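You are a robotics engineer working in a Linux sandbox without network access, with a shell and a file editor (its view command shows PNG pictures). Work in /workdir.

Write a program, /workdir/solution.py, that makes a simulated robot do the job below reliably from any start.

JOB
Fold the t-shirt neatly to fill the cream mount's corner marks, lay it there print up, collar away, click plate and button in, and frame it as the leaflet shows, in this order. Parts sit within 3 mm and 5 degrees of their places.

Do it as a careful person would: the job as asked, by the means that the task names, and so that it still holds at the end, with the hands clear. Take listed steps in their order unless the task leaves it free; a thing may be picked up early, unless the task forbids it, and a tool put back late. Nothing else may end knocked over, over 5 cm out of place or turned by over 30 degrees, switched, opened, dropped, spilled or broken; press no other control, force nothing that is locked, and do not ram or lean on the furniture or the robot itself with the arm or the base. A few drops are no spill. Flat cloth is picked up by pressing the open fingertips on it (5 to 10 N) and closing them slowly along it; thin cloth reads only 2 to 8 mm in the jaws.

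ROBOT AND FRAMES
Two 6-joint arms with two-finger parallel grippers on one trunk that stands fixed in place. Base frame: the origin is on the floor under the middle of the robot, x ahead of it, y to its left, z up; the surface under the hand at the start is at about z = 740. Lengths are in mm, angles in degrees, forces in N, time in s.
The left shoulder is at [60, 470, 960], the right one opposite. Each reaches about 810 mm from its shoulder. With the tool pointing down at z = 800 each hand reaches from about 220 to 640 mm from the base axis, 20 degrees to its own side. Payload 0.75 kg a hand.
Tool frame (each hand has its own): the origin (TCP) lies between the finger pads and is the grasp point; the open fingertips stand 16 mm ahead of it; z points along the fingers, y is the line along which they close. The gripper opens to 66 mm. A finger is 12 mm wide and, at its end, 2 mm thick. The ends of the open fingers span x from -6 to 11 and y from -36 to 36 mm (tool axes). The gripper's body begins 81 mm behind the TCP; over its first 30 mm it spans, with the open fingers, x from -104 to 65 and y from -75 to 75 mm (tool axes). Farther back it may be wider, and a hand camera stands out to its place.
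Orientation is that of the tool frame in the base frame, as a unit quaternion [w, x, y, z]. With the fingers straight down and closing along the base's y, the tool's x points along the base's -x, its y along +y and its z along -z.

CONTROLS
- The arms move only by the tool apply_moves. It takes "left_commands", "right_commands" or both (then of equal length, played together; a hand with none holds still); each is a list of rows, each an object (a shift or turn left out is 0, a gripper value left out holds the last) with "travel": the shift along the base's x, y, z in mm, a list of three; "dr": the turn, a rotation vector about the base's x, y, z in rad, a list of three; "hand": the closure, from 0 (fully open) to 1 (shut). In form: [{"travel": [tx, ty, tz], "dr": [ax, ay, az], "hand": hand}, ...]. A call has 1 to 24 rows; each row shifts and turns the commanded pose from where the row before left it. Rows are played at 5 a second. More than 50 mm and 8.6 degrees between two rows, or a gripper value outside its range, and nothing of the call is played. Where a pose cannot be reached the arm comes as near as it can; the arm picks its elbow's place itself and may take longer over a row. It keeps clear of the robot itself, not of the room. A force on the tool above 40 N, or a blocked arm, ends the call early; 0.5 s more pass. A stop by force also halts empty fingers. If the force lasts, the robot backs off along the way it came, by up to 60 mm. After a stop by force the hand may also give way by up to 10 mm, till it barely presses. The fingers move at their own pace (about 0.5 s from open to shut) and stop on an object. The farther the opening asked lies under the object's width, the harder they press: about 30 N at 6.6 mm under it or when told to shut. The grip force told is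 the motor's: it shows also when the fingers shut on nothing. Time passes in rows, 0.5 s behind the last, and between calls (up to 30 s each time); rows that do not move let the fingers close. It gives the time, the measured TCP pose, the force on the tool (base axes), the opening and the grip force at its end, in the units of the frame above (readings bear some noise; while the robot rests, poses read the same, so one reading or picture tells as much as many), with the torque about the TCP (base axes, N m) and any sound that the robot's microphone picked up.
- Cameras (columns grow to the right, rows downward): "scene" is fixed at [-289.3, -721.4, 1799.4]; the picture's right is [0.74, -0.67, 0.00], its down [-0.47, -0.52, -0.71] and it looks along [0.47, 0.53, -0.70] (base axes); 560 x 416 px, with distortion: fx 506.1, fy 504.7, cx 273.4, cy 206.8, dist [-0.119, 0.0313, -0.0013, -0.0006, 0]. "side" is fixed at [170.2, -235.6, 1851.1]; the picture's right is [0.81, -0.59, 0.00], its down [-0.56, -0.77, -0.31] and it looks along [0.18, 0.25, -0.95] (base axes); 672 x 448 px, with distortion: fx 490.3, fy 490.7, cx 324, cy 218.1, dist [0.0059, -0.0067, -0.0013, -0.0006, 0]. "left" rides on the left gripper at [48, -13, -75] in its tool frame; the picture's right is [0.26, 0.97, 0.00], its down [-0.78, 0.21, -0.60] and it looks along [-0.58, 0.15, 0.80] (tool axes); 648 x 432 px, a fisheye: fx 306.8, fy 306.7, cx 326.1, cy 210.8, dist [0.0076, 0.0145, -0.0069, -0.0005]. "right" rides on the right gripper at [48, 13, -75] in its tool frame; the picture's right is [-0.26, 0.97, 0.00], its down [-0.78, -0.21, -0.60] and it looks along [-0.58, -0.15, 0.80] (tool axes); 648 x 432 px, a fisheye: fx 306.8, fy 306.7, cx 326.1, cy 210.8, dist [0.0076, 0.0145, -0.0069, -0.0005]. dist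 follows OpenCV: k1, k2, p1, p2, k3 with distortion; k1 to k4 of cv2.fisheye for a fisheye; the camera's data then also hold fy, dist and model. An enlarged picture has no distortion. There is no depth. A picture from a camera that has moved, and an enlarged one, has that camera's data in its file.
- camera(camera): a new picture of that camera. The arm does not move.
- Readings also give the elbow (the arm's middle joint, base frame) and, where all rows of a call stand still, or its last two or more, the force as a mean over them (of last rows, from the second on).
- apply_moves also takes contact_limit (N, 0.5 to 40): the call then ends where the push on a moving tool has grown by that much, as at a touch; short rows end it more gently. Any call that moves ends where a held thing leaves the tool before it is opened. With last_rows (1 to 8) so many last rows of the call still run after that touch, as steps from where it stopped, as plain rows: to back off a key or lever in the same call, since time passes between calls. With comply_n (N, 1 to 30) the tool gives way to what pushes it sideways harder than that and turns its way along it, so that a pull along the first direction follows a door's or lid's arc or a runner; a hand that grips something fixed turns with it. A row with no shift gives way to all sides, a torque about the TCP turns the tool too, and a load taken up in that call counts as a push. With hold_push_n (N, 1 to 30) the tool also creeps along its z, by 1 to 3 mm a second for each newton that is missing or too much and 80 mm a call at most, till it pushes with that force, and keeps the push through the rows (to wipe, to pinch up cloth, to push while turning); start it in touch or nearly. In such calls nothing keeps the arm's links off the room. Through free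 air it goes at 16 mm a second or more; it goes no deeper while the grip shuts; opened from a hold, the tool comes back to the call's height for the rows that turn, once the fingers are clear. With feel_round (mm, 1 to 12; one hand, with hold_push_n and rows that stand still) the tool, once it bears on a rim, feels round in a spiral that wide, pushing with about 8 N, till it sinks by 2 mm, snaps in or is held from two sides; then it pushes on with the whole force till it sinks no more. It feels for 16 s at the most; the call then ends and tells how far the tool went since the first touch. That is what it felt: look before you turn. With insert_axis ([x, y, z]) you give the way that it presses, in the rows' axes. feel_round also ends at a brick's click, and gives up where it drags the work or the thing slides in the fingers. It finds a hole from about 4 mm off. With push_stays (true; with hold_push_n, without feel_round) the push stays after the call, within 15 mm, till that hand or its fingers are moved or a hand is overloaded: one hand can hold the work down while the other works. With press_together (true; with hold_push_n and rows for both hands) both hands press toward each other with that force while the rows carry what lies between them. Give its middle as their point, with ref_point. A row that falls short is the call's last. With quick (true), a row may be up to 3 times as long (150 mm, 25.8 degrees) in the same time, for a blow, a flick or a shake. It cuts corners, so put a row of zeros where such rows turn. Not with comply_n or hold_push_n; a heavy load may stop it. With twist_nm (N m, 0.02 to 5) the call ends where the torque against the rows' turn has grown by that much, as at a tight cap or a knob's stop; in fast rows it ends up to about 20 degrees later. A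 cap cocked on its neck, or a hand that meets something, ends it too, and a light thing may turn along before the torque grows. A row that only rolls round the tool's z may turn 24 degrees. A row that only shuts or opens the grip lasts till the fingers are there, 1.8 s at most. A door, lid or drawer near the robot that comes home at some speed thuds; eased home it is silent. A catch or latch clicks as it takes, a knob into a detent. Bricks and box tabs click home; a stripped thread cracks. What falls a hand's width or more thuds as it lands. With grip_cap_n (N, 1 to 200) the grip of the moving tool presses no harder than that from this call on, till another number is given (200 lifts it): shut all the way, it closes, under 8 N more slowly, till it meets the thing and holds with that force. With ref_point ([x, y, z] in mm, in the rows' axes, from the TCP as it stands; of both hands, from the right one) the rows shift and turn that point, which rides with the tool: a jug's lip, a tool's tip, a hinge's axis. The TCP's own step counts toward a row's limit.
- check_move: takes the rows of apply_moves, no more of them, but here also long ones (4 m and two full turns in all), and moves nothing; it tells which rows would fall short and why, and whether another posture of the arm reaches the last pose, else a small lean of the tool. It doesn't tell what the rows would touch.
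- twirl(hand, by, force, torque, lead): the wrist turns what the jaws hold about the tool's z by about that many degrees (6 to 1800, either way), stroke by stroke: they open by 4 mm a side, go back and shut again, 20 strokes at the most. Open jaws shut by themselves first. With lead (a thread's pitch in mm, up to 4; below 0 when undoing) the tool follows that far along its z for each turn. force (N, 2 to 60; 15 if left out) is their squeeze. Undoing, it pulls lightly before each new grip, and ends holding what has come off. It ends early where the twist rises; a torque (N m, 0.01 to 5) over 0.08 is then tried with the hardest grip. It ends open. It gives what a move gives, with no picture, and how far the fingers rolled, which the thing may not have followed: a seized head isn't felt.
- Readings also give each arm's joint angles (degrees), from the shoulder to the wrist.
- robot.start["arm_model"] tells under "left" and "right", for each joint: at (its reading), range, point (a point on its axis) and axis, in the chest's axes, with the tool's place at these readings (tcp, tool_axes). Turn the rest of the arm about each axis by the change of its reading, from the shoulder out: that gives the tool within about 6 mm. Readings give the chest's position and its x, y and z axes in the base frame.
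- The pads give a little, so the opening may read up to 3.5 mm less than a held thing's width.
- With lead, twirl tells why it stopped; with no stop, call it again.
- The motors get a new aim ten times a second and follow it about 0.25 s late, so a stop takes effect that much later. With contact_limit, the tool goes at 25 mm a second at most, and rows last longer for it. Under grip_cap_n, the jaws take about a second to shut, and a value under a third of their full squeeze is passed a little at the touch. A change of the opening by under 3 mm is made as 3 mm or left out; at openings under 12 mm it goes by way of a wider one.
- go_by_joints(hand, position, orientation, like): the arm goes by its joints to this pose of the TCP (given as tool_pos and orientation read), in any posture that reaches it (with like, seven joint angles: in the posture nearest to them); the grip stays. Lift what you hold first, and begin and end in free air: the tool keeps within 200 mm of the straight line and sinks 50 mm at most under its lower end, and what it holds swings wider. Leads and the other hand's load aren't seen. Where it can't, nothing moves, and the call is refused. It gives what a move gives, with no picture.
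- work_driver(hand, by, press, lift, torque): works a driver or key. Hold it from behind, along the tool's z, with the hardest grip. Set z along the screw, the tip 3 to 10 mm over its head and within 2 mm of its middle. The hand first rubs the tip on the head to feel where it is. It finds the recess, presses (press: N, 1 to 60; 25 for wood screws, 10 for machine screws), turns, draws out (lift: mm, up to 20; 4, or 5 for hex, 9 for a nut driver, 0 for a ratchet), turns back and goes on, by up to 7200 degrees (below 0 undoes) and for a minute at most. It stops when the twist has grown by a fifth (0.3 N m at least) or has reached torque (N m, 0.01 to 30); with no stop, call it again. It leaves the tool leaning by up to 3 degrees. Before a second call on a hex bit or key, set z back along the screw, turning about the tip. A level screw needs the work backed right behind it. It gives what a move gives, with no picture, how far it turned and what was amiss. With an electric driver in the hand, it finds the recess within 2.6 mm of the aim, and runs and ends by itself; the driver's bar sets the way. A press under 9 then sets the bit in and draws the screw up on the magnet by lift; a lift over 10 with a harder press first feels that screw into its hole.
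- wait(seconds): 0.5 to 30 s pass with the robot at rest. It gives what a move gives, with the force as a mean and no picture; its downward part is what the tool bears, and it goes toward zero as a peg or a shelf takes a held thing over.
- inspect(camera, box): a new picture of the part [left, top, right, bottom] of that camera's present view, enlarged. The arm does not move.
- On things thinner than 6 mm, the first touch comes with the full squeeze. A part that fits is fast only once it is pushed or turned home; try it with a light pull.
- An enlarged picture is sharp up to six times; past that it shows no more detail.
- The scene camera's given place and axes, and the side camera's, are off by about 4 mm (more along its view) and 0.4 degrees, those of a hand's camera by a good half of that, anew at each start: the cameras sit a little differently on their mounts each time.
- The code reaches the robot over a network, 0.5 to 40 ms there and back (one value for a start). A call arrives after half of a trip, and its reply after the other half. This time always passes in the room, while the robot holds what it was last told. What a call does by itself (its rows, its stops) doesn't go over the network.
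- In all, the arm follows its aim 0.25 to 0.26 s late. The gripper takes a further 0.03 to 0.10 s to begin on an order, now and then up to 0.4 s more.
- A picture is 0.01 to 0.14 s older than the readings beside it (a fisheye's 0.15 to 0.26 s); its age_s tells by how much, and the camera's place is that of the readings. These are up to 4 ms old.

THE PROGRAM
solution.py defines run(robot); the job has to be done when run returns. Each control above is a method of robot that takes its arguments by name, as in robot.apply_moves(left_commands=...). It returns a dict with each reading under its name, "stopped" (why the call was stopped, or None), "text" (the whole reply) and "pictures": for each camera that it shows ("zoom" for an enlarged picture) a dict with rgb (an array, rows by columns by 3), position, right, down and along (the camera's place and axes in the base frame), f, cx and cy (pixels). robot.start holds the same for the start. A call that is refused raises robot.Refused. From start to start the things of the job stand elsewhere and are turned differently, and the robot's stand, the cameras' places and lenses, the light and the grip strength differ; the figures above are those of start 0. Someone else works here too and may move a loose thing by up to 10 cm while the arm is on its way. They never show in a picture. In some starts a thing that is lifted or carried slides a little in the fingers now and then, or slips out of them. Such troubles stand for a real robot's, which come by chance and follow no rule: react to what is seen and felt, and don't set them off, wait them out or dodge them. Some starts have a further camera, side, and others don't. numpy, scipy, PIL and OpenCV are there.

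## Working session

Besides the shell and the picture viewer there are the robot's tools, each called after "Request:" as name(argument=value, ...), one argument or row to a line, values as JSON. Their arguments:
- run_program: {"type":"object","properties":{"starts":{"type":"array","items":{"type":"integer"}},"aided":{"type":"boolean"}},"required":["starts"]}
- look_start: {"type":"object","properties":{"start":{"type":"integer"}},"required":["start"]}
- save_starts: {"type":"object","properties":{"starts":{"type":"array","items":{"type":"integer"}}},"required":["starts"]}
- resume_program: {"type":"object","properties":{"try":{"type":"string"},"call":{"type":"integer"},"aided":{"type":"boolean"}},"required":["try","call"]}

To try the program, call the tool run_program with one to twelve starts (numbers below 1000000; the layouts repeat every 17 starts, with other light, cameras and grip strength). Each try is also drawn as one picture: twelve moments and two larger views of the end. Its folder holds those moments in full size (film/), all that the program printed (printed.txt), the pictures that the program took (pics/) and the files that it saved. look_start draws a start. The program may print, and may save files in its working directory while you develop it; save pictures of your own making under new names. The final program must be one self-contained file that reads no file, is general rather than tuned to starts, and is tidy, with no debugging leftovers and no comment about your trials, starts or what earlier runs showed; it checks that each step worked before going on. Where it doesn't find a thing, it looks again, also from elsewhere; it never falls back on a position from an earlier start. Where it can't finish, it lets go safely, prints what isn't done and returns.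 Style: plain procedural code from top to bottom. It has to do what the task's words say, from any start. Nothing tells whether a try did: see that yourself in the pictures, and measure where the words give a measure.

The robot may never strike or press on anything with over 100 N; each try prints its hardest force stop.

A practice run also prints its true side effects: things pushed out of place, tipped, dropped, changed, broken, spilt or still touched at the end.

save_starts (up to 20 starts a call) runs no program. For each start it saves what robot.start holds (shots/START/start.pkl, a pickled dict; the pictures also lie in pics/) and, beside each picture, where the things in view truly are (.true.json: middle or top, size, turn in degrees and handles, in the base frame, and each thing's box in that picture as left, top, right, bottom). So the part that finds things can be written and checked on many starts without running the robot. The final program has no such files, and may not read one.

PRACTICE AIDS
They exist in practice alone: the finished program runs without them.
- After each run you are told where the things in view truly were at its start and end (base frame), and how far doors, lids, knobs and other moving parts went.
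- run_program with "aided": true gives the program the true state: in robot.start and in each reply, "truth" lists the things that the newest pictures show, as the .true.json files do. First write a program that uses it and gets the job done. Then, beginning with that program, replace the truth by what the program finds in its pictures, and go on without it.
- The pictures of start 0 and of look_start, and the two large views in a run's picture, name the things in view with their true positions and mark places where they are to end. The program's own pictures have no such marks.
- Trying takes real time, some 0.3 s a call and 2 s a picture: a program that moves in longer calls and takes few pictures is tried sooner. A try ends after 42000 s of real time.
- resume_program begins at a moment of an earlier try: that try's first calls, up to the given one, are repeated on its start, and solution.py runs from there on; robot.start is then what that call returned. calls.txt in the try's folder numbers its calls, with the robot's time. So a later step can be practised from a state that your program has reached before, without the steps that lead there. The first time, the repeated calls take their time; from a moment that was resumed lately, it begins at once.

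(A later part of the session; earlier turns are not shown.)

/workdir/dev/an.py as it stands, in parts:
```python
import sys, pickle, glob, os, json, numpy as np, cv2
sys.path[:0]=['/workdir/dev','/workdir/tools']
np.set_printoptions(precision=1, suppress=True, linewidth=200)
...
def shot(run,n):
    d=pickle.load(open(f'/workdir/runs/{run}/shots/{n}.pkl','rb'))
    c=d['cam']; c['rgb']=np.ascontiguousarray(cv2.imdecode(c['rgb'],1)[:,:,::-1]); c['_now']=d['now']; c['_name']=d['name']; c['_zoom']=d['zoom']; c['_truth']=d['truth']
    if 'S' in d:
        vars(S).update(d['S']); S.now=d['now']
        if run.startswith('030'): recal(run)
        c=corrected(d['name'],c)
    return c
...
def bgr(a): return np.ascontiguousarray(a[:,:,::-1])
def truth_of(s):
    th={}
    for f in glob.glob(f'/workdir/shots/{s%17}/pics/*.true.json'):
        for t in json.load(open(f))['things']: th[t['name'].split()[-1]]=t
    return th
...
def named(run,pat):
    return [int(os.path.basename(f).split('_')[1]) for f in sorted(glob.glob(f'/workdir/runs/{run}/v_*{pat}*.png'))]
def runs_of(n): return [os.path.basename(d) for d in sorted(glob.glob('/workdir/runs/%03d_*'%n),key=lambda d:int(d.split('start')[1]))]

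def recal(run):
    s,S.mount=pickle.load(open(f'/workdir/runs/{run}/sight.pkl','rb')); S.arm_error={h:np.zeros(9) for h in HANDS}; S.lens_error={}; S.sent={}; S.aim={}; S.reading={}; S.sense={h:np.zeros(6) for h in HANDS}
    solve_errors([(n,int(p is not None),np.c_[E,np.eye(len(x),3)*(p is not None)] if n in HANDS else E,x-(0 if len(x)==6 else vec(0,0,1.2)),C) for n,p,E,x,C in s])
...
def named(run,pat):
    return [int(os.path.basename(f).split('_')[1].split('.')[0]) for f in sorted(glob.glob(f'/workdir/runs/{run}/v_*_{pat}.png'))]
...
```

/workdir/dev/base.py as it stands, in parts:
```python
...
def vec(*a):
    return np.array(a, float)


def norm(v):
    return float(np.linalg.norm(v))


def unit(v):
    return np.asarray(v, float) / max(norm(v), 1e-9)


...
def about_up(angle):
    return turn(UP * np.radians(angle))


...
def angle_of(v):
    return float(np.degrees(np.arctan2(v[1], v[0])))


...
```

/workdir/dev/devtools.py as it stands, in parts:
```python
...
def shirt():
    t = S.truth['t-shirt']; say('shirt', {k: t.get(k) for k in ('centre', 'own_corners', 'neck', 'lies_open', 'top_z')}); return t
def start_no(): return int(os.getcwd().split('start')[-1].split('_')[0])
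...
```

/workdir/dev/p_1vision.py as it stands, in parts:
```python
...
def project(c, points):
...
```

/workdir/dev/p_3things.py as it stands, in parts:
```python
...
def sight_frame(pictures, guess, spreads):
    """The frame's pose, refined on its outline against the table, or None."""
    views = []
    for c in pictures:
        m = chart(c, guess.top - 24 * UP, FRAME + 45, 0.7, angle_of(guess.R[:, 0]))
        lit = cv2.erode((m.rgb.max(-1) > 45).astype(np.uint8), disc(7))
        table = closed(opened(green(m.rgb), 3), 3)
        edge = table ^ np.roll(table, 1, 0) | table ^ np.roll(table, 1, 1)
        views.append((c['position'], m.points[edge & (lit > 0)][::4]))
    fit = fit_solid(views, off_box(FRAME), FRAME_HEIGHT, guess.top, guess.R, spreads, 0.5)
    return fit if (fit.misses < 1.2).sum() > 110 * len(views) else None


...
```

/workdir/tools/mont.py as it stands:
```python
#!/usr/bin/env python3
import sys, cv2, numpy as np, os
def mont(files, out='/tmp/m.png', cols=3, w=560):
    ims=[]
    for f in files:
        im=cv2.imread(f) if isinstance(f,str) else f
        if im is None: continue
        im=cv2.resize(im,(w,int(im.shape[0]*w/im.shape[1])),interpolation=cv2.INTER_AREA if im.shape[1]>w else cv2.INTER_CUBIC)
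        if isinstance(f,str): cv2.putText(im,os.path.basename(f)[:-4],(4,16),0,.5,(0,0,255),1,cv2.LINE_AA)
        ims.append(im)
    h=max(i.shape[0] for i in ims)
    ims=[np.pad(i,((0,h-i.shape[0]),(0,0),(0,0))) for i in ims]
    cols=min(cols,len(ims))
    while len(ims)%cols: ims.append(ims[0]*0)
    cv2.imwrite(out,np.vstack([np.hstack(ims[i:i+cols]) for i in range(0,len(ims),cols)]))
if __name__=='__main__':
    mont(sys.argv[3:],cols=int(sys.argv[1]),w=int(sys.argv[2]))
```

Request:
run_program(
  starts=[255,256,257,258,259,260,261,263,264,267,269,270],
  aided=true,
)

```text
start 255: the program ran to its end; ended at 116 s after 75 calls; force stops 0; side effects: none; picture: runs/036_start255/film.png
truly, at the start (base frame, mm): yellow baby t-shirt middle [451.0, 34.0, 763.0], its own corners (two of the hem, then the upper outer ends) [[493.0, -27.0, 775.0], [345.0, 8.0, 742.0], [461.0, 130.0, 741.0], [516.0, -16.0, 767.0]], the middle of its top edge [504.0, -27.0, 742.0], 25% lying open; open box frame middle [418.0, 362.0, 764.0], turned -8.0 degrees; keepsake plate middle [308.0, -364.0, 749.0], turned -121.0 degrees; keepsake button middle [310.0, -100.0, 748.0], turned 101.0 degrees; peg holder middle [233.0, -253.0, 744.0], turned -90.0 degrees; leaflet middle [734.0, 12.0, 873.0], turned -86.0 degrees
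truly, at the end (base frame, mm): yellow baby t-shirt middle [313.0, 58.0, 753.0], its own corners (two of the hem, then the upper outer ends) [[278.0, 123.0, 742.0], [203.0, 161.0, 745.0], [463.0, 165.0, 743.0], [220.0, -119.0, 752.0]], the middle of its top edge [394.0, -35.0, 743.0], 56% lying open; open box frame middle [387.0, 368.0, 764.0], turned -90.0 degrees; keepsake plate middle [308.0, -364.0, 749.0], turned -121.0 degrees; keepsake button middle [429.0, -457.0, 749.0], turned 47.0 degrees

start 256: the program ran to its end; ended at 201 s after 114 calls; force stops 0; side effects: none; picture: runs/036_start256/film.png
truly, at the start (base frame, mm): yellow baby t-shirt middle [513.0, 73.0, 763.0], its own corners (two of the hem, then the upper outer ends) [[569.0, 24.0, 775.0], [417.0, 23.0, 742.0], [499.0, 169.0, 741.0], [588.0, 41.0, 767.0]], the middle of its top edge [579.0, 28.0, 742.0], 25% lying open; open box frame middle [546.0, 377.0, 764.0], turned -80.0 degrees; keepsake plate middle [593.0, -114.0, 748.0], turned -100.0 degrees; keepsake button middle [363.0, -364.0, 748.0], turned 170.0 degrees; peg holder middle [333.0, -252.0, 744.0], turned -90.0 degrees
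truly, at the end (base frame, mm): yellow baby t-shirt middle [504.0, -267.0, 763.0], its own corners (two of the hem, then the upper outer ends) [[555.0, -216.0, 755.0], [498.0, -371.0, 742.0], [481.0, -328.0, 757.0], [559.0, -276.0, 754.0]], the middle of its top edge [532.0, -317.0, 788.0], 29% lying open; open box frame middle [546.0, 377.0, 764.0], turned -80.0 degrees; keepsake plate middle [450.0, -447.0, 748.0], turned -90.0 degrees; keepsake button middle [363.0, -364.0, 748.0], turned 170.0 degrees

start 257: the program ran to its end; ended at 126 s after 100 calls; force stops 0; side effects: none; picture: runs/036_start257/film.png
truly, at the start (base frame, mm): yellow baby t-shirt middle [536.0, 29.0, 763.0], its own corners (two of the hem, then the upper outer ends) [[577.0, -32.0, 775.0], [430.0, 4.0, 742.0], [546.0, 125.0, 741.0], [601.0, -21.0, 767.0]], the middle of its top edge [589.0, -32.0, 742.0], 25% lying open; open box frame middle [466.0, 253.0, 764.0], turned -93.0 degrees; keepsake plate middle [317.0, -222.0, 748.0], turned 51.0 degrees; keepsake button middle [371.0, -127.0, 748.0], turned -29.0 degrees; peg holder middle [333.0, -352.0, 744.0], turned -90.0 degrees
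truly, at the end (base frame, mm): yellow baby t-shirt middle [570.0, -16.0, 757.0], its own corners (two of the hem, then the upper outer ends) [[629.0, -64.0, 777.0], [636.0, 73.0, 746.0], [556.0, 164.0, 746.0], [525.0, -153.0, 741.0]], the middle of its top edge [572.0, -10.0, 742.0], 37% lying open; open box frame middle [481.0, 331.0, 764.0], turned -90.0 degrees; keepsake plate middle [450.0, -550.0, 748.0], turned 90.0 degrees; keepsake button middle [533.0, -561.0, 749.0], turned -88.0 degrees

start 258: the program ran to its end; ended at 180 s after 100 calls; force stops 0; side effects: none; picture: runs/036_start258/film.png
truly, at the start (base frame, mm): yellow baby t-shirt middle [463.0, 123.0, 763.0], its own corners (two of the hem, then the upper outer ends) [[519.0, 74.0, 775.0], [367.0, 72.0, 742.0], [449.0, 218.0, 741.0], [538.0, 91.0, 767.0]], the middle of its top edge [529.0, 78.0, 742.0], 25% lying open; open box frame middle [541.0, 405.0, 764.0], turned -4.0 degrees; keepsake plate middle [396.0, -79.0, 749.0], turned 90.0 degrees; keepsake button middle [275.0, -337.0, 748.0], turned -88.0 degrees; peg holder middle [283.0, -203.0, 744.0], turned -90.0 degrees
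truly, at the end (base frame, mm): yellow baby t-shirt middle [421.0, 92.0, 749.0], its own corners (two of the hem, then the upper outer ends) [[248.0, 66.0, 756.0], [249.0, 142.0, 756.0], [492.0, 134.0, 761.0], [479.0, 53.0, 758.0]], the middle of its top edge [576.0, 100.0, 742.0], 52% lying open; open box frame middle [433.0, 412.0, 764.0], turned -90.0 degrees; keepsake plate middle [400.0, -397.0, 748.0], turned 90.0 degrees; keepsake button middle [275.0, -337.0, 748.0], turned -88.0 degrees

start 259: the program ran to its end; ended at 119 s after 107 calls; force stops 0; side effects: none; picture: runs/036_start259/film.png
truly, at the start (base frame, mm): yellow baby t-shirt middle [513.0, -127.0, 763.0], its own corners (two of the hem, then the upper outer ends) [[569.0, -176.0, 775.0], [417.0, -178.0, 742.0], [499.0, -32.0, 741.0], [588.0, -159.0, 767.0]], the middle of its top edge [579.0, -172.0, 742.0], 25% lying open; open box frame middle [529.0, 120.0, 764.0], turned 92.0 degrees; keepsake plate middle [473.0, -260.0, 748.0], turned -100.0 degrees; keepsake button middle [317.0, -188.0, 748.0], turned -140.0 degrees; peg holder middle [333.0, -453.0, 744.0], turned -90.0 degrees
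truly, at the end (base frame, mm): yellow baby t-shirt middle [491.0, -7.0, 760.0], its own corners (two of the hem, then the upper outer ends) [[553.0, -47.0, 774.0], [406.0, -84.0, 742.0], [472.0, 116.0, 744.0], [570.0, -28.0, 768.0]], the middle of its top edge [566.0, -46.0, 742.0], 27% lying open; open box frame middle [480.0, 266.0, 764.0], turned 90.0 degrees; keepsake plate middle [446.0, -648.0, 747.0], turned -90.0 degrees; keepsake button middle [532.0, -658.0, 749.0], turned 150.0 degrees; peg holder middle [333.0, -453.0, 744.0], turned -90.0 degrees

start 260: the program ran to its end; ended at 105 s after 92 calls; force stops 1, the hardest at 48 N; side effects: none; picture: runs/036_start260/film.png
truly, at the start (base frame, mm): yellow baby t-shirt middle [470.0, -33.0, 763.0], its own corners (two of the hem, then the upper outer ends) [[535.0, -68.0, 774.0], [391.0, -110.0, 752.0], [435.0, 62.0, 741.0], [553.0, -45.0, 767.0]], the middle of its top edge [545.0, -64.0, 742.0], 26% lying open; open box frame middle [450.0, 294.0, 764.0], turned 5.0 degrees; keepsake plate middle [409.0, -146.0, 747.0], turned -103.0 degrees; keepsake button middle [318.0, -327.0, 748.0], turned 86.0 degrees; peg holder middle [283.0, -303.0, 744.0], turned -90.0 degrees; leaflet middle [706.0, 1.0, 873.0], turned -92.0 degrees
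truly, at the end (base frame, mm): yellow baby t-shirt middle [445.0, 38.0, 760.0], its own corners (two of the hem, then the upper outer ends) [[513.0, 7.0, 771.0], [371.0, -51.0, 742.0], [409.0, 156.0, 741.0], [531.0, 31.0, 768.0]], the middle of its top edge [525.0, 9.0, 742.0], 27% lying open; open box frame middle [445.0, 335.0, 764.0], turned -91.0 degrees; keepsake plate middle [412.0, -151.0, 750.0], turned -109.0 degrees; keepsake button middle [480.0, -511.0, 748.0], turned 55.0 degrees

start 261: the program ran to its end; ended at 128 s after 82 calls; force stops 0; side effects: baby tee is still touched; picture: runs/036_start261/film.png
truly, at the start (base frame, mm): yellow baby t-shirt middle [481.0, -27.0, 763.0], its own corners (two of the hem, then the upper outer ends) [[542.0, -68.0, 775.0], [392.0, -89.0, 742.0], [454.0, 67.0, 741.0], [559.0, -48.0, 767.0]], the middle of its top edge [552.0, -63.0, 742.0], 25% lying open; open box frame middle [407.0, 307.0, 764.0], turned 6.0 degrees; keepsake plate middle [336.0, -92.0, 748.0], turned -62.0 degrees; keepsake button middle [340.0, -168.0, 748.0], turned 50.0 degrees; peg holder middle [283.0, -303.0, 744.0], turned -90.0 degrees
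truly, at the end (base frame, mm): yellow baby t-shirt middle [446.0, -20.0, 760.0], its own corners (two of the hem, then the upper outer ends) [[496.0, -79.0, 748.0], [330.0, -44.0, 775.0], [455.0, 72.0, 741.0], [541.0, -65.0, 759.0]], the middle of its top edge [511.0, -83.0, 742.0], 26% lying open; open box frame middle [430.0, 330.0, 764.0], turned 90.0 degrees; keepsake plate middle [399.0, -497.0, 748.0], turned -90.0 degrees; keepsake button middle [478.0, -508.0, 749.0], turned -3.0 degrees; leaflet middle [706.0, -6.0, 873.0], turned -88.0 degrees; peg holder middle [283.0, -303.0, 744.0], turned -90.0 degrees

start 263: the program ran to its end; ended at 100 s after 85 calls; force stops 0; side effects: none; picture: runs/036_start263/film.png
truly, at the start (base frame, mm): yellow baby t-shirt middle [471.0, -216.0, 763.0], its own corners (two of the hem, then the upper outer ends) [[535.0, -253.0, 774.0], [386.0, -289.0, 745.0], [438.0, -122.0, 741.0], [553.0, -231.0, 767.0]], the middle of its top edge [545.0, -250.0, 742.0], 26% lying open; open box frame middle [428.0, 134.0, 764.0], turned 101.0 degrees; keepsake plate middle [401.0, -323.0, 748.0], turned 39.0 degrees; keepsake button middle [318.0, -117.0, 748.0], turned 48.0 degrees; peg holder middle [283.0, -503.0, 744.0], turned -90.0 degrees; leaflet middle [739.0, -115.0, 873.0], turned -96.0 degrees
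truly, at the end (base frame, mm): yellow baby t-shirt middle [427.0, -9.0, 761.0], its own corners (two of the hem, then the upper outer ends) [[491.0, -47.0, 771.0], [345.0, -91.0, 742.0], [393.0, 105.0, 743.0], [509.0, -26.0, 769.0]], the middle of its top edge [503.0, -47.0, 742.0], 26% lying open; open box frame middle [432.0, 233.0, 764.0], turned 90.0 degrees; keepsake plate middle [398.0, -316.0, 750.0], turned 39.0 degrees; keepsake button middle [480.0, -709.0, 749.0], turned -36.0 degrees; peg holder middle [283.0, -503.0, 744.0], turned -90.0 degrees

start 264: the program ran to its end; ended at 103 s after 72 calls; force stops 0; side effects: none; picture: runs/036_start264/film.png
truly, at the start (base frame, mm): yellow baby t-shirt middle [558.0, 34.0, 763.0], its own corners (two of the hem, then the upper outer ends) [[622.0, -2.0, 775.0], [474.0, -34.0, 742.0], [525.0, 126.0, 741.0], [638.0, 18.0, 767.0]], the middle of its top edge [632.0, 3.0, 742.0], 25% lying open; open box frame middle [482.0, 337.0, 764.0], turned 70.0 degrees; keepsake plate middle [387.0, -53.0, 748.0], turned -170.0 degrees; keepsake button middle [286.0, -380.0, 748.0], turned -54.0 degrees; peg holder middle [333.0, -252.0, 744.0], turned -90.0 degrees
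truly, at the end (base frame, mm): yellow baby t-shirt middle [450.0, 46.0, 747.0], its own corners (two of the hem, then the upper outer ends) [[307.0, 9.0, 744.0], [295.0, 149.0, 749.0], [490.0, 171.0, 741.0], [510.0, -103.0, 741.0]], the middle of its top edge [598.0, 44.0, 742.0], 80% lying open; open box frame middle [480.0, 360.0, 764.0], turned 90.0 degrees; keepsake plate middle [450.0, -449.0, 748.0], turned -91.0 degrees; keepsake button middle [286.0, -380.0, 748.0], turned -54.0 degrees

start 267: the program ran to its end; ended at 82 s after 56 calls; force stops 0; side effects: none; picture: runs/036_start267/film.png
truly, at the start (base frame, mm): yellow baby t-shirt middle [463.0, 123.0, 763.0], its own corners (two of the hem, then the upper outer ends) [[519.0, 74.0, 775.0], [367.0, 72.0, 742.0], [449.0, 218.0, 741.0], [538.0, 91.0, 767.0]], the middle of its top edge [529.0, 78.0, 742.0], 25% lying open; open box frame middle [491.0, 405.0, 764.0], turned 97.0 degrees; keepsake plate middle [543.0, -59.0, 748.0], turned 2.0 degrees; keepsake button middle [302.0, -327.0, 748.0], turned -3.0 degrees
truly, at the end (base frame, mm): yellow baby t-shirt middle [412.0, 91.0, 744.0], its own corners (two of the hem, then the upper outer ends) [[231.0, -21.0, 746.0], [241.0, 210.0, 752.0], [473.0, 222.0, 741.0], [475.0, -72.0, 741.0]], the middle of its top edge [567.0, 87.0, 742.0], 93% lying open; open box frame middle [491.0, 405.0, 764.0], turned 97.0 degrees; keepsake plate middle [399.0, -396.0, 748.0], turned 90.0 degrees; keepsake button middle [302.0, -327.0, 748.0], turned -3.0 degrees

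start 269: the program ran to its end; ended at 98 s after 72 calls; force stops 0; side effects: none; picture: runs/036_start269/film.png
truly, at the start (base frame, mm): yellow baby t-shirt middle [555.0, -116.0, 763.0], its own corners (two of the hem, then the upper outer ends) [[609.0, -166.0, 775.0], [458.0, -164.0, 742.0], [543.0, -19.0, 741.0], [629.0, -149.0, 767.0]], the middle of its top edge [620.0, -163.0, 742.0], 25% lying open; open box frame middle [553.0, 200.0, 764.0], turned -2.0 degrees; keepsake plate middle [393.0, -148.0, 748.0], turned 61.0 degrees; keepsake button middle [359.0, -270.0, 748.0], turned 39.0 degrees; peg holder middle [383.0, -403.0, 744.0], turned -90.0 degrees
truly, at the end (base frame, mm): yellow baby t-shirt middle [555.0, -116.0, 763.0], its own corners (two of the hem, then the upper outer ends) [[609.0, -166.0, 775.0], [458.0, -164.0, 742.0], [543.0, -19.0, 741.0], [629.0, -149.0, 767.0]], the middle of its top edge [620.0, -163.0, 742.0], 25% lying open; open box frame middle [527.0, 316.0, 764.0], turned -90.0 degrees; keepsake plate middle [421.0, -72.0, 748.0], turned 75.0 degrees; keepsake button middle [359.0, -270.0, 748.0], turned 39.0 degrees

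start 270: the program ran to its end; ended at 212 s after 123 calls; force stops 0; side effects: none; picture: runs/036_start270/film.png
truly, at the start (base frame, mm): yellow baby t-shirt middle [501.0, -27.0, 763.0], its own corners (two of the hem, then the upper outer ends) [[560.0, -72.0, 775.0], [409.0, -84.0, 742.0], [480.0, 68.0, 741.0], [579.0, -53.0, 767.0]], the middle of its top edge [571.0, -68.0, 742.0], 25% lying open; open box frame middle [515.0, 319.0, 764.0], turned -91.0 degrees; keepsake plate middle [286.0, -33.0, 748.0], turned -102.0 degrees; keepsake button middle [300.0, -129.0, 748.0], turned 156.0 degrees; peg holder middle [283.0, -303.0, 744.0], turned -90.0 degrees
truly, at the end (base frame, mm): yellow baby t-shirt middle [467.0, -293.0, 765.0], its own corners (two of the hem, then the upper outer ends) [[513.0, -258.0, 750.0], [496.0, -310.0, 751.0], [465.0, -386.0, 750.0], [503.0, -180.0, 741.0]], the middle of its top edge [549.0, -327.0, 781.0], 30% lying open; open box frame middle [515.0, 319.0, 764.0], turned -91.0 degrees; keepsake plate middle [401.0, -498.0, 748.0], turned -90.0 degrees; keepsake button middle [482.0, -510.0, 749.0], turned 96.0 degrees
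```

```bash
cd /workdir; W=200 tools/g 36 '^(pinch|hem|flat|fold|packet|laid |STUCK|CRASH|CLOSE|UNREACH)|STOP|left the|slip|Error' | sed -E 's/\(\[ */[/g; s/\]\)/]/g'
```

```text
== 036_start255
pinch [(left, [360.1, 6.5, 741. ], [1.3, -11.5, 9.3], 18, 8.1)]
hem 2.5 1.7
flat [168.1 50.9 745. ] -6.6 52127 [26.5 76.2 93.3] [[109, 127, 123, 155, 146], [-57, 164, 113, 50, -33]]
STUCK not flat
== 036_start256
pinch [(left, [431.5, 28.7, 741. ], [-1.4, -3.2, -0.3], 16, 2.8)]
hem 2.4 2.1
flat [290.8 38.6 745. ] -0.4 88849 [ 1.4 4.7 12.1] [[123, 127, 130, 154, 125], [125, 126, 129, 168, 121]]
pinch [(left, [549.6, 175.6, 741. ], [-2.9, -2.9, 1. ], 12, 6.6)]
fold1 [298.3 47.3 745. ] -2.4 70965 [ 2.6 12.4 17.8] [[123, 107, 77, 66, 65], [130, 128, 127, 165, 110]]
pinch [(right, [551. , -112.8, 741.9], [-0.4, 2.9, 1.5], 13, 5.9)]
fold2 [307. 59.2 745. ] -7.9 48482 [ 3. 32.7 50.9] [[107, 95, 75, 80, 84], [76, 76, 62, 51, 41]]
pinch [(left, [336.7, 156.6, 741. ], [-1.5, -1.7, -0.5], 11, 2.4)]
fold3 [307.4 85.8 745. ] -10.6 47578 [ 3.5 30.9 38.6] [[66, 78, 63, 66, 71], [89, 90, 79, 67, 57]]
pinch [(right, [307.9, 1.1, 741. ], [2.1, 6.2, 3.9], 15, 7.3)]
fold4 [304.5 85.3 745. ] -8.9 47037 [ 3. 14.9 20.4] [[61, 73, 58, 59, 62], [89, 92, 83, 74, 66]]
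UNREACHABLE right 18 [618.3 -9.6 766.7] [39.5 62.3 55.7 0. 12. -0. 18.7]
UNREACHABLE right 0 [618.3 -9.6 766.7] [39.5 62.3 55.7 0. 12. -0. 18.7]
UNREACHABLE right 0 [618.3 -9.6 758.7] [39.5 63.3 55.3 0. 11.4 -0. 14.6]
pinch [(left, [626.3, 81. , 747. ], [-1.2, 1. , -1.8], 10, 2.8), (right, [618.3, -9.6, 749.3], [-0.3, 2.8, 0.3], 14, 0.0)]
UNREACHABLE right 0 [618.2 -8.2 757.5] [39.6 63.7 54.8 -0.5 11.5 0.5 13.3]
UNREACHABLE right 0 [616.4 -6.1 758.7] [39.9 63.5 54.9 -1.5 11.6 1.8 13.9]
pinch [(right, [616.4, -6.1, 749.3], [-1.7, 3.3, 0.1], 17, 2.8)]
UNREACHABLE right 0 [615.6 -4.4 757.4] [40.1 63.8 54.6 -2.2 11.6 2.6 12.8]
CLOSE 17 row 15
CLOSE 17 row 0
packet [-35.5 0.3 -0. ] yaw -4.7 size 170 182 fill 0.8
pinch [(right, [418.8, 74.4, 747. ], [-2.9, 3.8, -0.5], 12, 3.1)]
laid [ -6.7 -27.9 0. ] yaw -27.1 size 173 181 fill 0.8
== 036_start257
pinch [(left, [442.3, 1.4, 741.9], [-0.1, -1.5, -0.8], 12, 2.7)]
hem 2.3 2.0
flat [408.6 -86.7 745. ] 27.8 35055 [ 56.4 126.6 166.6] [[-97, -27, 133, 150, 49], [122, 129, 144, 68, -19]]
STUCK not flat
== 036_start258
pinch [(left, [387.1, 76.3, 741. ], [1.5, -5.4, 0.8], 14, 2.3)]
hem 2.3 2.3
flat [248.5 79.8 745. ] 3.0 90810 [ 2.1 5.3 15.5] [[122, 131, 134, 157, 132], [127, 131, 130, 161, 122]]
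pinch [(left, [498.6, 235.7, 741. ], [1.1, -3.5, 1.6], 17, 4.3)]
fold1 [252.1 83.6 745. ] 1.7 70746 [ 1.9 6.5 28.3] [[101, 90, 74, 73, 69], [127, 129, 128, 159, 117]]
pinch [(right, [516. , -52.5, 742.5], [-2.9, 1.8, -0.1], 12, 4.9)]
fold2 [254.2 91.6 745. ] 1.2 51828 [ 3.1 34.1 39.6] [[92, 82, 68, 68, 63], [88, 86, 83, 84, 70]]
pinch [(left, [268.4, 178.1, 741. ], [0.3, -3.9, 2.1], 20, 6.1)]
fold3 [253.4 116.6 745. ] -2.2 51486 [ 1.5 14. 21.7] [[62, 64, 55, 59, 56], [106, 102, 97, 94, 79]]
pinch [(right, [265.6, 15.8, 741. ], [0.7, 3.7, 1. ], 13, 4.9)]
fold4 [251.7 114.7 745. ] -1.8 50550 [0.8 3.3 7.2] [[61, 62, 55, 58, 57], [98, 100, 95, 93, 79]]
STUCK the right hand cannot reach [570. 50. 725.]
== 036_start259
pinch [(right, [495.1, -34.2, 743.1], [-0.3, 3.7, 0.2], 11, 3.4)]
STUCK the right hand cannot reach [277. 240. 756.]
== 036_start260
#50 {right: 1}  t=56.7 | r [330, -331, 749] e[-0.2, -1.9, 3.9] F[-2, 0, 0] g37.0 [stopped in row 1 (right hand): the force on the tool passed its limit at 48 N ] STOP
pinch [(right, [448.5, 56.7, 744. ], [4.5, 0.1, 1.4], 10, 2.0)]
STUCK the plate could not be picked up
== 036_start261
pinch [(left, [405.8, -89.2, 744. ], [5.5, -1.5, 3.4], 11, 3.8)]
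hem 3.1 0.0
hem 3.1 0.0
hem 3.1 0.0
STUCK hem
== 036_start263
pinch [(right, [440.6, -126.9, 741. ], [0.2, 0.7, 1.7], 18, 1.9)]
STUCK the plate could not be picked up
== 036_start264
pinch [(left, [485.3, -35.5, 744. ], [1.7, 1. , -1.6], 10, 3.0)]
hem 2.9 0.0
hem 2.9 0.0
hem 2.9 2.1
CLOSE 15 row 3
flat [277.1 42.4 745. ] -2.2 77941 [ 6.8 21.7 51.3] [[117, 126, 134, 151, 103], [77, 110, 123, 156, 110]]
STUCK not flat
== 036_start267
pinch [(left, [382.6, 78.4, 741. ], [0.1, -6. , 1. ], 16, 2.6)]
hem 2.4 1.9
flat [236.6 96.2 745. ] -1.1 72739 [ 4.2 48.2 88.6] [[129, 124, 125, 166, 129], [81, 27, 61, 171, 121]]
STUCK not flat
== 036_start269
STUCK the plate could not be picked up
== 036_start270
pinch [(left, [421.7, -86.2, 744.3], [7.6, 3.4, 2.2], 13, 3.2)]
hem 2.7 2.2
flat [226.6 -2.8 745. ] 2.0 88711 [ 1.7 7. 20.1] [[125, 128, 130, 155, 123], [124, 127, 126, 166, 127]]
pinch [(left, [479.4, 146.5, 741. ], [1.1, -6. , 4.3], 15, 5.6)]
fold1 [232.1 3.8 745. ] 0.7 73609 [ 2.7 10.7 23.3] [[105, 94, 82, 88, 75], [124, 128, 126, 167, 120]]
pinch [(right, [491.8, -145.1, 741. ], [1. , -0.1, 2.2], 11, 4.1)]
fold2 [234.8 8.8 745. ] 0.4 51799 [ 3.2 31.7 48.6] [[95, 89, 76, 80, 64], [78, 80, 77, 75, 73]]
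pinch [(left, [252.3, 100.9, 746.1], [0., 0., 0.], 10, 24.7)]
fold3 [232.3 33. 745. ] -2.9 51651 [ 1.7 24.2 32.2] [[67, 72, 64, 71, 57], [95, 95, 89, 83, 80]]
pinch [(right, [243.6, -60.2, 741. ], [0.1, 4.1, 2.8], 16, 2.0)]
fold4 [229.7 29.1 745. ] -2.6 50621 [0.9 2.7 9.6] [[73, 75, 66, 73, 60], [81, 86, 85, 81, 78]]
CLOSE 3 row 16
CLOSE 3 row 0
CLOSE 3 row 0
CLOSE 3 row 0
pinch [(left, [552.5, 51.3, 747. ], [-1.5, -3.8, 1. ], 13, 4.7), (right, [550.2, -45.5, 747. ], [-4.5, 4.6, 0.6], 10, 5.9)]
CLOSE 4 row 0
CLOSE 6 row 3
CLOSE 16 row 0
packet [-22.3 -5.9 0. ] yaw -21.1 size 156 177 fill 0.8
pinch [(right, [352.3, -3.9, 744. ], [-5.1, 1.8, -0.8], 11, 6.7)]
laid [ 8. 11.8 0. ] yaw 2.3 size 177 220 fill 0.7
```

```bash
cd /workdir && tools/o 36 'flat,fold2,fold4,packet' z-60,400,-220,220 6 1.6
```

```text
(no output)
```

View /tmp/m.png

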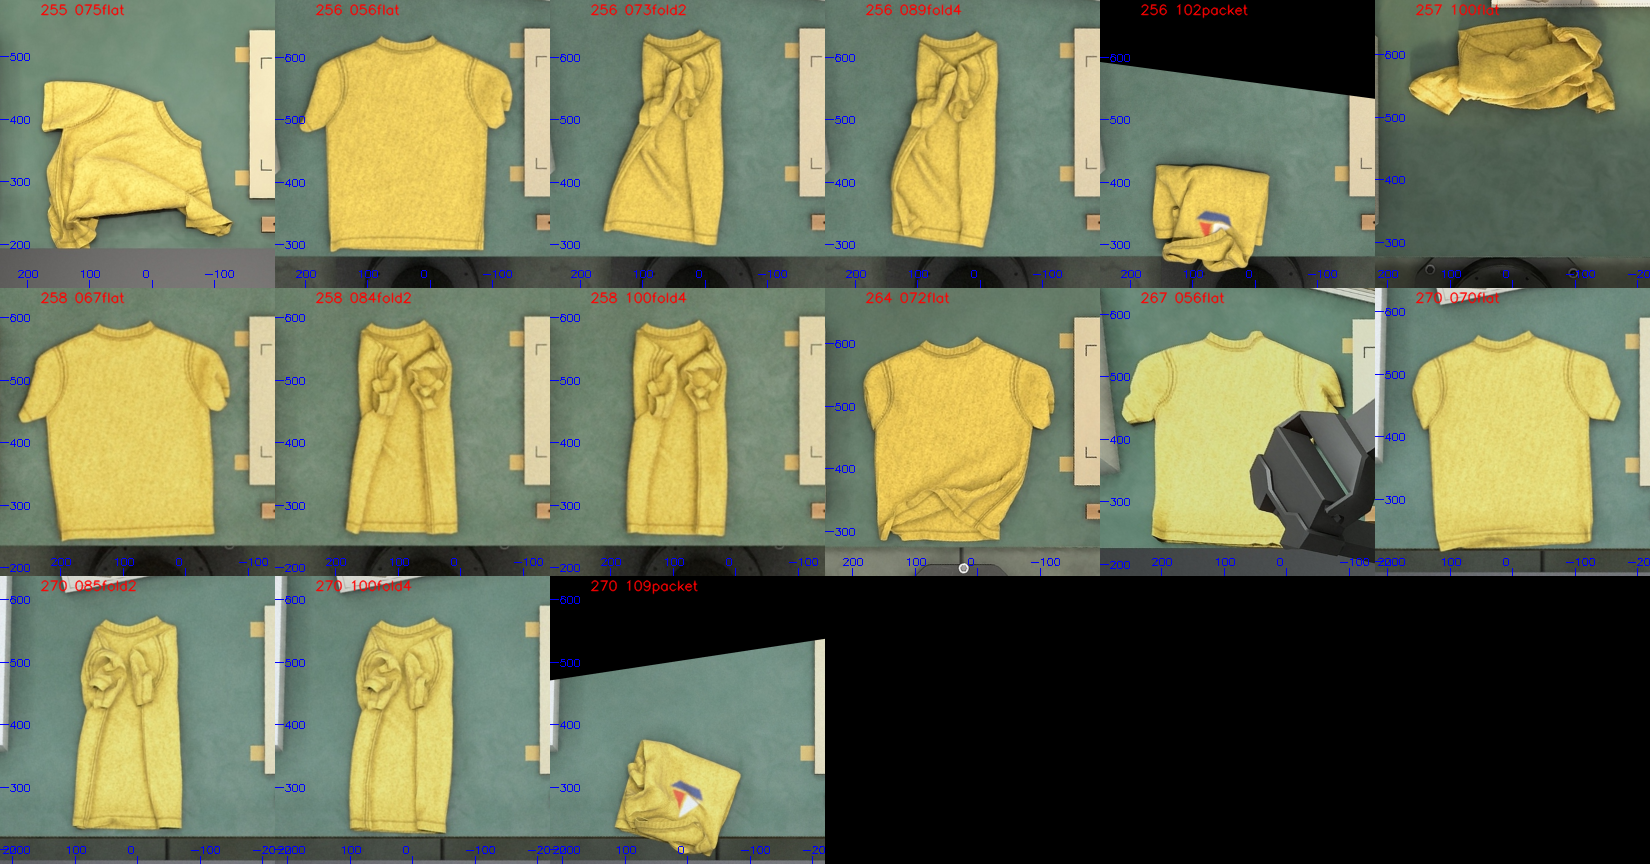

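```bash
cd /workdir && for s in 255 257 267; do W=260 tools/l 36 $s | sed -n '/^hem/,/^flat/p' | sed -E 's/real [^ ]*//' ; done; for s in 259; do W=200 tools/l 36 $s | tail -n 9 | sed -E 's/real [^ ]*//'; done;  for s in 269; do W=200 tools/l 36 $s | tail -n 32 | sed -E 's/real [^ ]*//'; done; W=200 tools/l 36 261 | sed -n '/^heap/,$p' | sed -E 's/real [^ ]*//'; grep -h "real" runs/036_start270/log.txt | tail -1
```

```text
hem 2.5 1.7
#71 {left: 24, right: 24}  t=104.0 | l [316, 143, 842] e[113.3, -1.8, 89.8] F[1, -1, 3] g2.5 | r [317, -100, 844] e[114.4, -0.9, 92.0] F[2, 2, 4] g1.7
#72 {left: 5, right: 5}  t=105.6 | l [206, 144, 756] e[2.7, -1.4, 4.3] F[3, 1, 6] g2.5 | r [213, -100, 763] e[10.1, -1.6, 10.5] F[1, 1, 4] g1.7 ["right hand out of reach, approached as far as the arm can: row 5 (row 5: the arm would meet the robot
#73 {left: 4, right: 4}  t=111.8 | l [203, 147, 783] e[-2.6, 2.8, -3.7] F[1, 2, -6] g24.4 | r [211, -101, 790] e[-1.5, -0.2, -2.1] F[1, 0, -5] g23.8
#74 {left: 15, right: 15}  t=115.5 | l [168, 638, 1039] e[-1.8, -1.9, -1.2] F[0, -5, -5] g24.4 | r [170, -640, 1041] e[0.3, 0.5, 1.4] F[-2, 7, -6] g23.8
#75 inspect side 
flat [168.1 50.9 745. ] -6.6 52127 [26.5 76.2 93.3] [[109, 127, 123, 155, 146], [-57, 164, 113, 50, -33]]
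hem 2.3 2.0
#97 {left: 24, right: 24}  t=120.8 | l [576, 118, 1104] e[276.1, -3.5, 351.6] F[-16, 9, -9] g2.3 | r [570, -122, 1103] e[270.2, -0.1, 351.4] F[-5, -2, -2] g2.0 [right hand out of reach, approached as far as the arm can: row 16 (row 16: the arm is 
#98 {left: 4, right: 4}  t=122.4 | l [573, 137, 1137] e[9.5, 7.2, 8.9] F[16, -10, 9] g24.6 | r [567, -141, 1129] e[8.1, -8.1, 0.3] F[0, 0, -5] g24.2
#99 {left: 15, right: 15}  t=126.0 | l [167, 639, 1040] e[-2.6, -0.7, -0.0] F[-2, -5, -5] g24.6 | r [167, -636, 1043] e[-3.4, 3.6, 3.3] F[-3, 4, -6] g24.2
#100 inspect side 
flat [408.6 -86.7 745. ] 27.8 35055 [ 56.4 126.6 166.6] [[-97, -27, 133, 150, 49], [122, 129, 144, 68, -19]]
hem 2.4 1.9
#52 {left: 24, right: 24}  t=74.4 | l [428, 200, 907] e[174.3, -1.3, 155.2] F[4, -4, 3] g2.4 | r [426, -40, 915] e[172.6, 2.9, 163.0] F[12, 16, 1] g1.9
#53 {left: 8, right: 8}  t=76.5 | l [258, 201, 753] e[4.7, -0.3, 1.1] F[2, -2, 4] g2.4 | r [255, -42, 759] e[0.9, 0.9, 6.7] F[1, 3, 4] g1.9
#54 {left: 4, right: 4}  t=78.1 | l [250, 203, 779] e[-3.2, 1.9, -3.4] F[-1, 2, -6] g24.5 | r [252, -45, 777] e[-1.7, -1.9, -5.0] F[-2, -2, -5] g24.0
#55 {left: 16, right: 16}  t=81.9 | l [171, 640, 1040] e[1.5, -0.3, -0.2] F[-2, -6, -5] g24.5 | r [170, -639, 1042] e[0.0, 0.7, 2.3] F[-2, 5, -6] g24.0
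#56 inspect side 
flat [236.6 96.2 745. ] -1.1 72739 [ 4.2 48.2 88.6] [[129, 124, 125, 166, 129], [81, 27, 61, 171, 121]]
#100 inspect scene 
#101 inspect scene 
#102 inspect side 
#103 inspect side 
#104 inspect side 
#105 inspect scene 
#106 inspect scene 
#107 inspect scene 
STUCK the right hand cannot reach [277. 240. 756.]
#43 {right: 1}  t=56.5 | r [395, -152, 767] e[0.7, -1.0, -1.0] F[3, 1, 2] g33.1
#44 {right: 2}  t=57.4 | r [393, -150, 754] e[-1.3, 0.9, 1.9] F[-4, -3, 3] g33.1
#45 {right: 1}  t=58.1 | r [395, -151, 752] e[0.6, 0.2, 0.1] F[1, 1, 4] g33.1
#46 {right: 1}  t=59.4 | r [395, -151, 751] e[-0.1, -0.4, -0.3] F[-3, -5, 2] g0.0
#47 {right: 2}  t=60.3 | r [395, -150, 781] e[0.5, 0.8, -1.0] F[2, 3, -6] g0.0
#48 {right: 6}  t=62.2 | r [397, -151, 841] e[2.4, -0.1, -0.6] F[0, 0, -5] g44.8
#49 {right: 16}  t=66.0 | r [168, -641, 1043] e[-2.1, -0.8, 2.8] F[-1, 5, -5] g44.8
#50 inspect side 
#51 {right: 15}  t=69.6 | r [404, -70, 815] e[-2.0, -0.1, -1.0] F[-8, -10, 2] g41.8
#52 {right: 1}  t=70.3 | r [407, -67, 816] e[0.1, 2.1, -0.1] F[-10, -10, 1] g41.8
#53 camera {camera: right} 
#54 inspect right 
part plate [408.1 -69.8 754.7] [ 32.8 -13.4] 68.1 0.3482839
#55 {right: 2}  t=71.4 | r [410, -72, 764] e[1.7, -2.6, -1.0] F[1, 1, 4] g33.8
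#56 {right: 1}  t=72.1 | r [410, -70, 764] e[1.5, -0.5, -0.4] F[-9, -10, 2] g33.8
#57 {right: 2}  t=73.0 | r [407, -70, 748] e[-0.7, -0.0, -0.8] F[1, 1, 4] g33.8
#58 {right: 1}  t=74.2 | r [407, -70, 746] e[-0.6, -0.4, -2.6] F[-9, -10, 3] g8.7
#59 {right: 2}  t=75.2 | r [409, -69, 779] e[0.6, 1.1, 0.6] F[1, 0, -6] g8.7
#60 {right: 6}  t=77.1 | r [410, -69, 838] e[1.7, 0.9, -0.6] F[2, 0, -5] g44.5
#61 {right: 17}  t=81.0 | r [168, -641, 1041] e[-2.1, -1.0, 0.8] F[-2, 5, -5] g44.5
#62 inspect side 
#63 {right: 15}  t=84.6 | r [417, -73, 818] e[-3.2, -0.3, 1.1] F[-9, -10, 1] g41.4
#64 {right: 1}  t=85.4 | r [424, -73, 816] e[3.7, -0.4, -0.7] F[-10, -10, 2] g41.4
#65 camera {camera: right} 
#66 inspect right 
#67 {right: 18}  t=89.7 | r [169, -641, 1040] e[-1.5, -1.4, -0.2] F[-1, 5, -5] g41.4
#68 inspect side 
#69 {right: 15}  t=93.2 | r [422, -71, 815] e[1.5, 1.3, -1.8] F[-9, -9, 1] g41.4
#70 {right: 1}  t=94.0 | r [421, -73, 813] e[0.6, -0.6, -3.4] F[12, 12, -3] g41.4
#71 camera {camera: right} 
#72 {right: 18}  t=98.3 | r [169, -642, 1043] e[-0.5, -2.2, 2.7] F[-1, 5, -4] g41.4
STUCK the plate could not be picked up
heap [389.2 -88.8 745. ] 71.1 [-1.9 -1.1 -5. ] [169.2 0.9 -5. ] [0.9 3.2]
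#72 {left: 20}  t=95.9 | l [405, -88, 757] e[-1.1, 1.0, -1.0] F[-10, 19, 2] g35.7
#73 {left: 10}  t=98.5 | l [411, -91, 747] e[5.5, -1.5, 3.4] F[-8, 14, 11] g3.8
pinch [(left, ([405.8, -89.2, 744. ]), ([ 5.5, -1.5, 3.4]), 11, 3.8)]
#74 {left: 2}  t=100.0 | l [408, -90, 758] e[-2.9, 1.2, -5.6] F[3, -4, -4] g3.4
#75 {left: 7}  t=102.0 | l [341, -40, 779] e[-2.5, -0.2, -1.3] F[6, -14, -5] g3.1
#76 {right: 16}  t=105.9 | r [508, -78, 789] e[-1.5, 0.3, 1.4] F[2, 1, 3] g31.5
#77 {right: 9}  t=113.5 | r [510, -76, 796] e[0.1, 1.7, -1.5] F[3, 3, -6] g0.0
hem 3.1 0.0
#78 {right: 2}  t=114.4 | r [502, -80, 785] e[-0.3, -1.3, 0.2] F[2, 2, 2] g39.9
#79 {right: 10}  t=117.6 | r [505, -77, 794] e[2.6, 2.4, -0.8] F[2, 3, -4] g0.0
hem 3.1 0.0
#80 {right: 2}  t=118.7 | r [501, -80, 778] e[-4.6, -3.9, -4.9] F[-16, -12, 1] g49.8
#81 {right: 1}  t=119.5 | r [508, -74, 786] e[1.8, 1.5, 2.7] F[-14, -11, 2] g49.8
#82 {right: 9}  t=128.0 | r [507, -75, 793] e[1.3, 0.9, -0.0] F[14, 13, -4] g0.0
hem 3.1 0.0
STUCK hem
#123 inspect {'camera': 'scene', 'box': [211, 255, 385, 416]} real 0.9/1524
```

```bash
cd /workdir && grep -h "out of reach" runs/036_*/log.txt | sed -E 's/.*\| r //' | cut -c1-420; cat > /tmp/a.py <<'E'
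exec(open('/workdir/dev/an.py').read())
ims=[]
for run in runs_of(30)[:12]:
    n=named(run,'heapscene')
    if not n: continue
    c=shot(run,n[0]); t=truth_of(int(run.split('start')[1]))['t-shirt']; A=vec(*t['own_corners'][0]); B,C=vec(*t['own_corners'][1]),vec(*t['own_corners'][2])
    uv=project(c,A); im=bgr(c['rgb']); k=norm(project(c,A+10*np.array(c['right']))-uv)/10
    im=cv2.warpAffine(im,np.array([[3.2/k,0,230-uv[0]*3.2/k],[0,3.2/k,170-uv[1]*3.2/k]]),(400,330)); cv2.circle(im,(230,170),3,(0,0,255),1)
    d=(c['position']-A)@about_up(angle_of(C-B)+2); cv2.putText(im,'%s az %.0f el %.0f'%(run[9:],angle_of(d),np.degrees(np.arcsin(unit(d)[2]))),(3,14),0,.45,(0,0,255),1,cv2.LINE_AA); ims.append((angle_of(d)%360,im))
ims=[i for _,i in sorted(ims,key=lambda a:a[0])]
mont([ims[i] for i in np.linspace(0,len(ims)-1,8).astype(int)],cols=4,w=400)
E
python3 /tmp/a.py
```

```text
[213, -100, 763] e[10.1, -1.6, 10.5] F[1, 1, 4] g1.7 ["right hand out of reach, approached as far as the arm can: row 5 (row 5: the arm would meet the robot's body; short by 10.0 mm and 0.0 degrees)"]
[570, -122, 1103] e[270.2, -0.1, 351.4] F[-5, -2, -2] g2.0 ['right hand out of reach, approached as far as the arm can: row 16 (row 16: the arm is stretched; short by 12.0 mm and 1.0 degrees)']
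#87 apply_moves {'left_commands': 10} real 11.6/1012 t=145.4 | l [252, 101, 746] e[2.3, -0.2, 5.1] F[2, 0, 10] g24.7 ["left hand out of reach, approached as far as the arm can: row 3 (row 3: the arm would meet the robot's body; short by 6.0 mm and 1.0 degrees)"]Traceback (most recent call last):
  File "/tmp/a.py", line 6, in <module>
    c=shot(run,n[0]); t=truth_of(int(run.split('start')[1]))['t-shirt']; A=vec(*t['own_corners'][0]); B,C=vec(*t['own_corners'][1]),vec(*t['own_corners'][2])
  File "<string>", line 11, in shot
  File "<string>", line 38, in recal
  File "/workdir/dev/p_2calib.py", line 139, in solve_errors
    take_stand(h)
    ~~~~~~~~~~^^^
  File "/workdir/dev/base.py", line 163, in take_stand
    S.aim[hand], S.push[hand] = pose(hand), 0.0
                 ^^^^^^
AttributeError: 'types.SimpleNamespace' object has no attribute 'push'
```

```bash
cd /workdir && sed -i 's/S.sent={}; S.aim={};/S.sent={}; S.aim={}; S.push={};/' dev/an.py && python3 /tmp/a.py && cp /tmp/m.png /tmp/m1.png && cat > /tmp/a2.py <<'E'
import sys,glob,cv2,numpy as np
sys.path.insert(0,'/workdir/tools')
from mont import mont
ims=[]
for d in sorted(glob.glob('/workdir/runs/011_*'),key=lambda d:int(d.split('start')[1])):
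    s=int(d.split('start')[1]); v=s//17
    fs=glob.glob(d+'/v_*packet_scene.png')
    if not fs: continue
    im=cv2.imread(fs[-1]); h,w=im.shape[:2]; im=im[h//7:h*6//7,w//5:w*4//5]; im=cv2.resize(im,(260,int(260*im.shape[0]/im.shape[1])),interpolation=cv2.INTER_AREA)
    cv2.putText(im,'mode%d'%(v%4),(3,14),0,.45,(0,0,255),1,cv2.LINE_AA); ims.append(im)
mont(ims,cols=6,w=260)
E
python3 /tmp/a2.py
```

```text
(no output)
```

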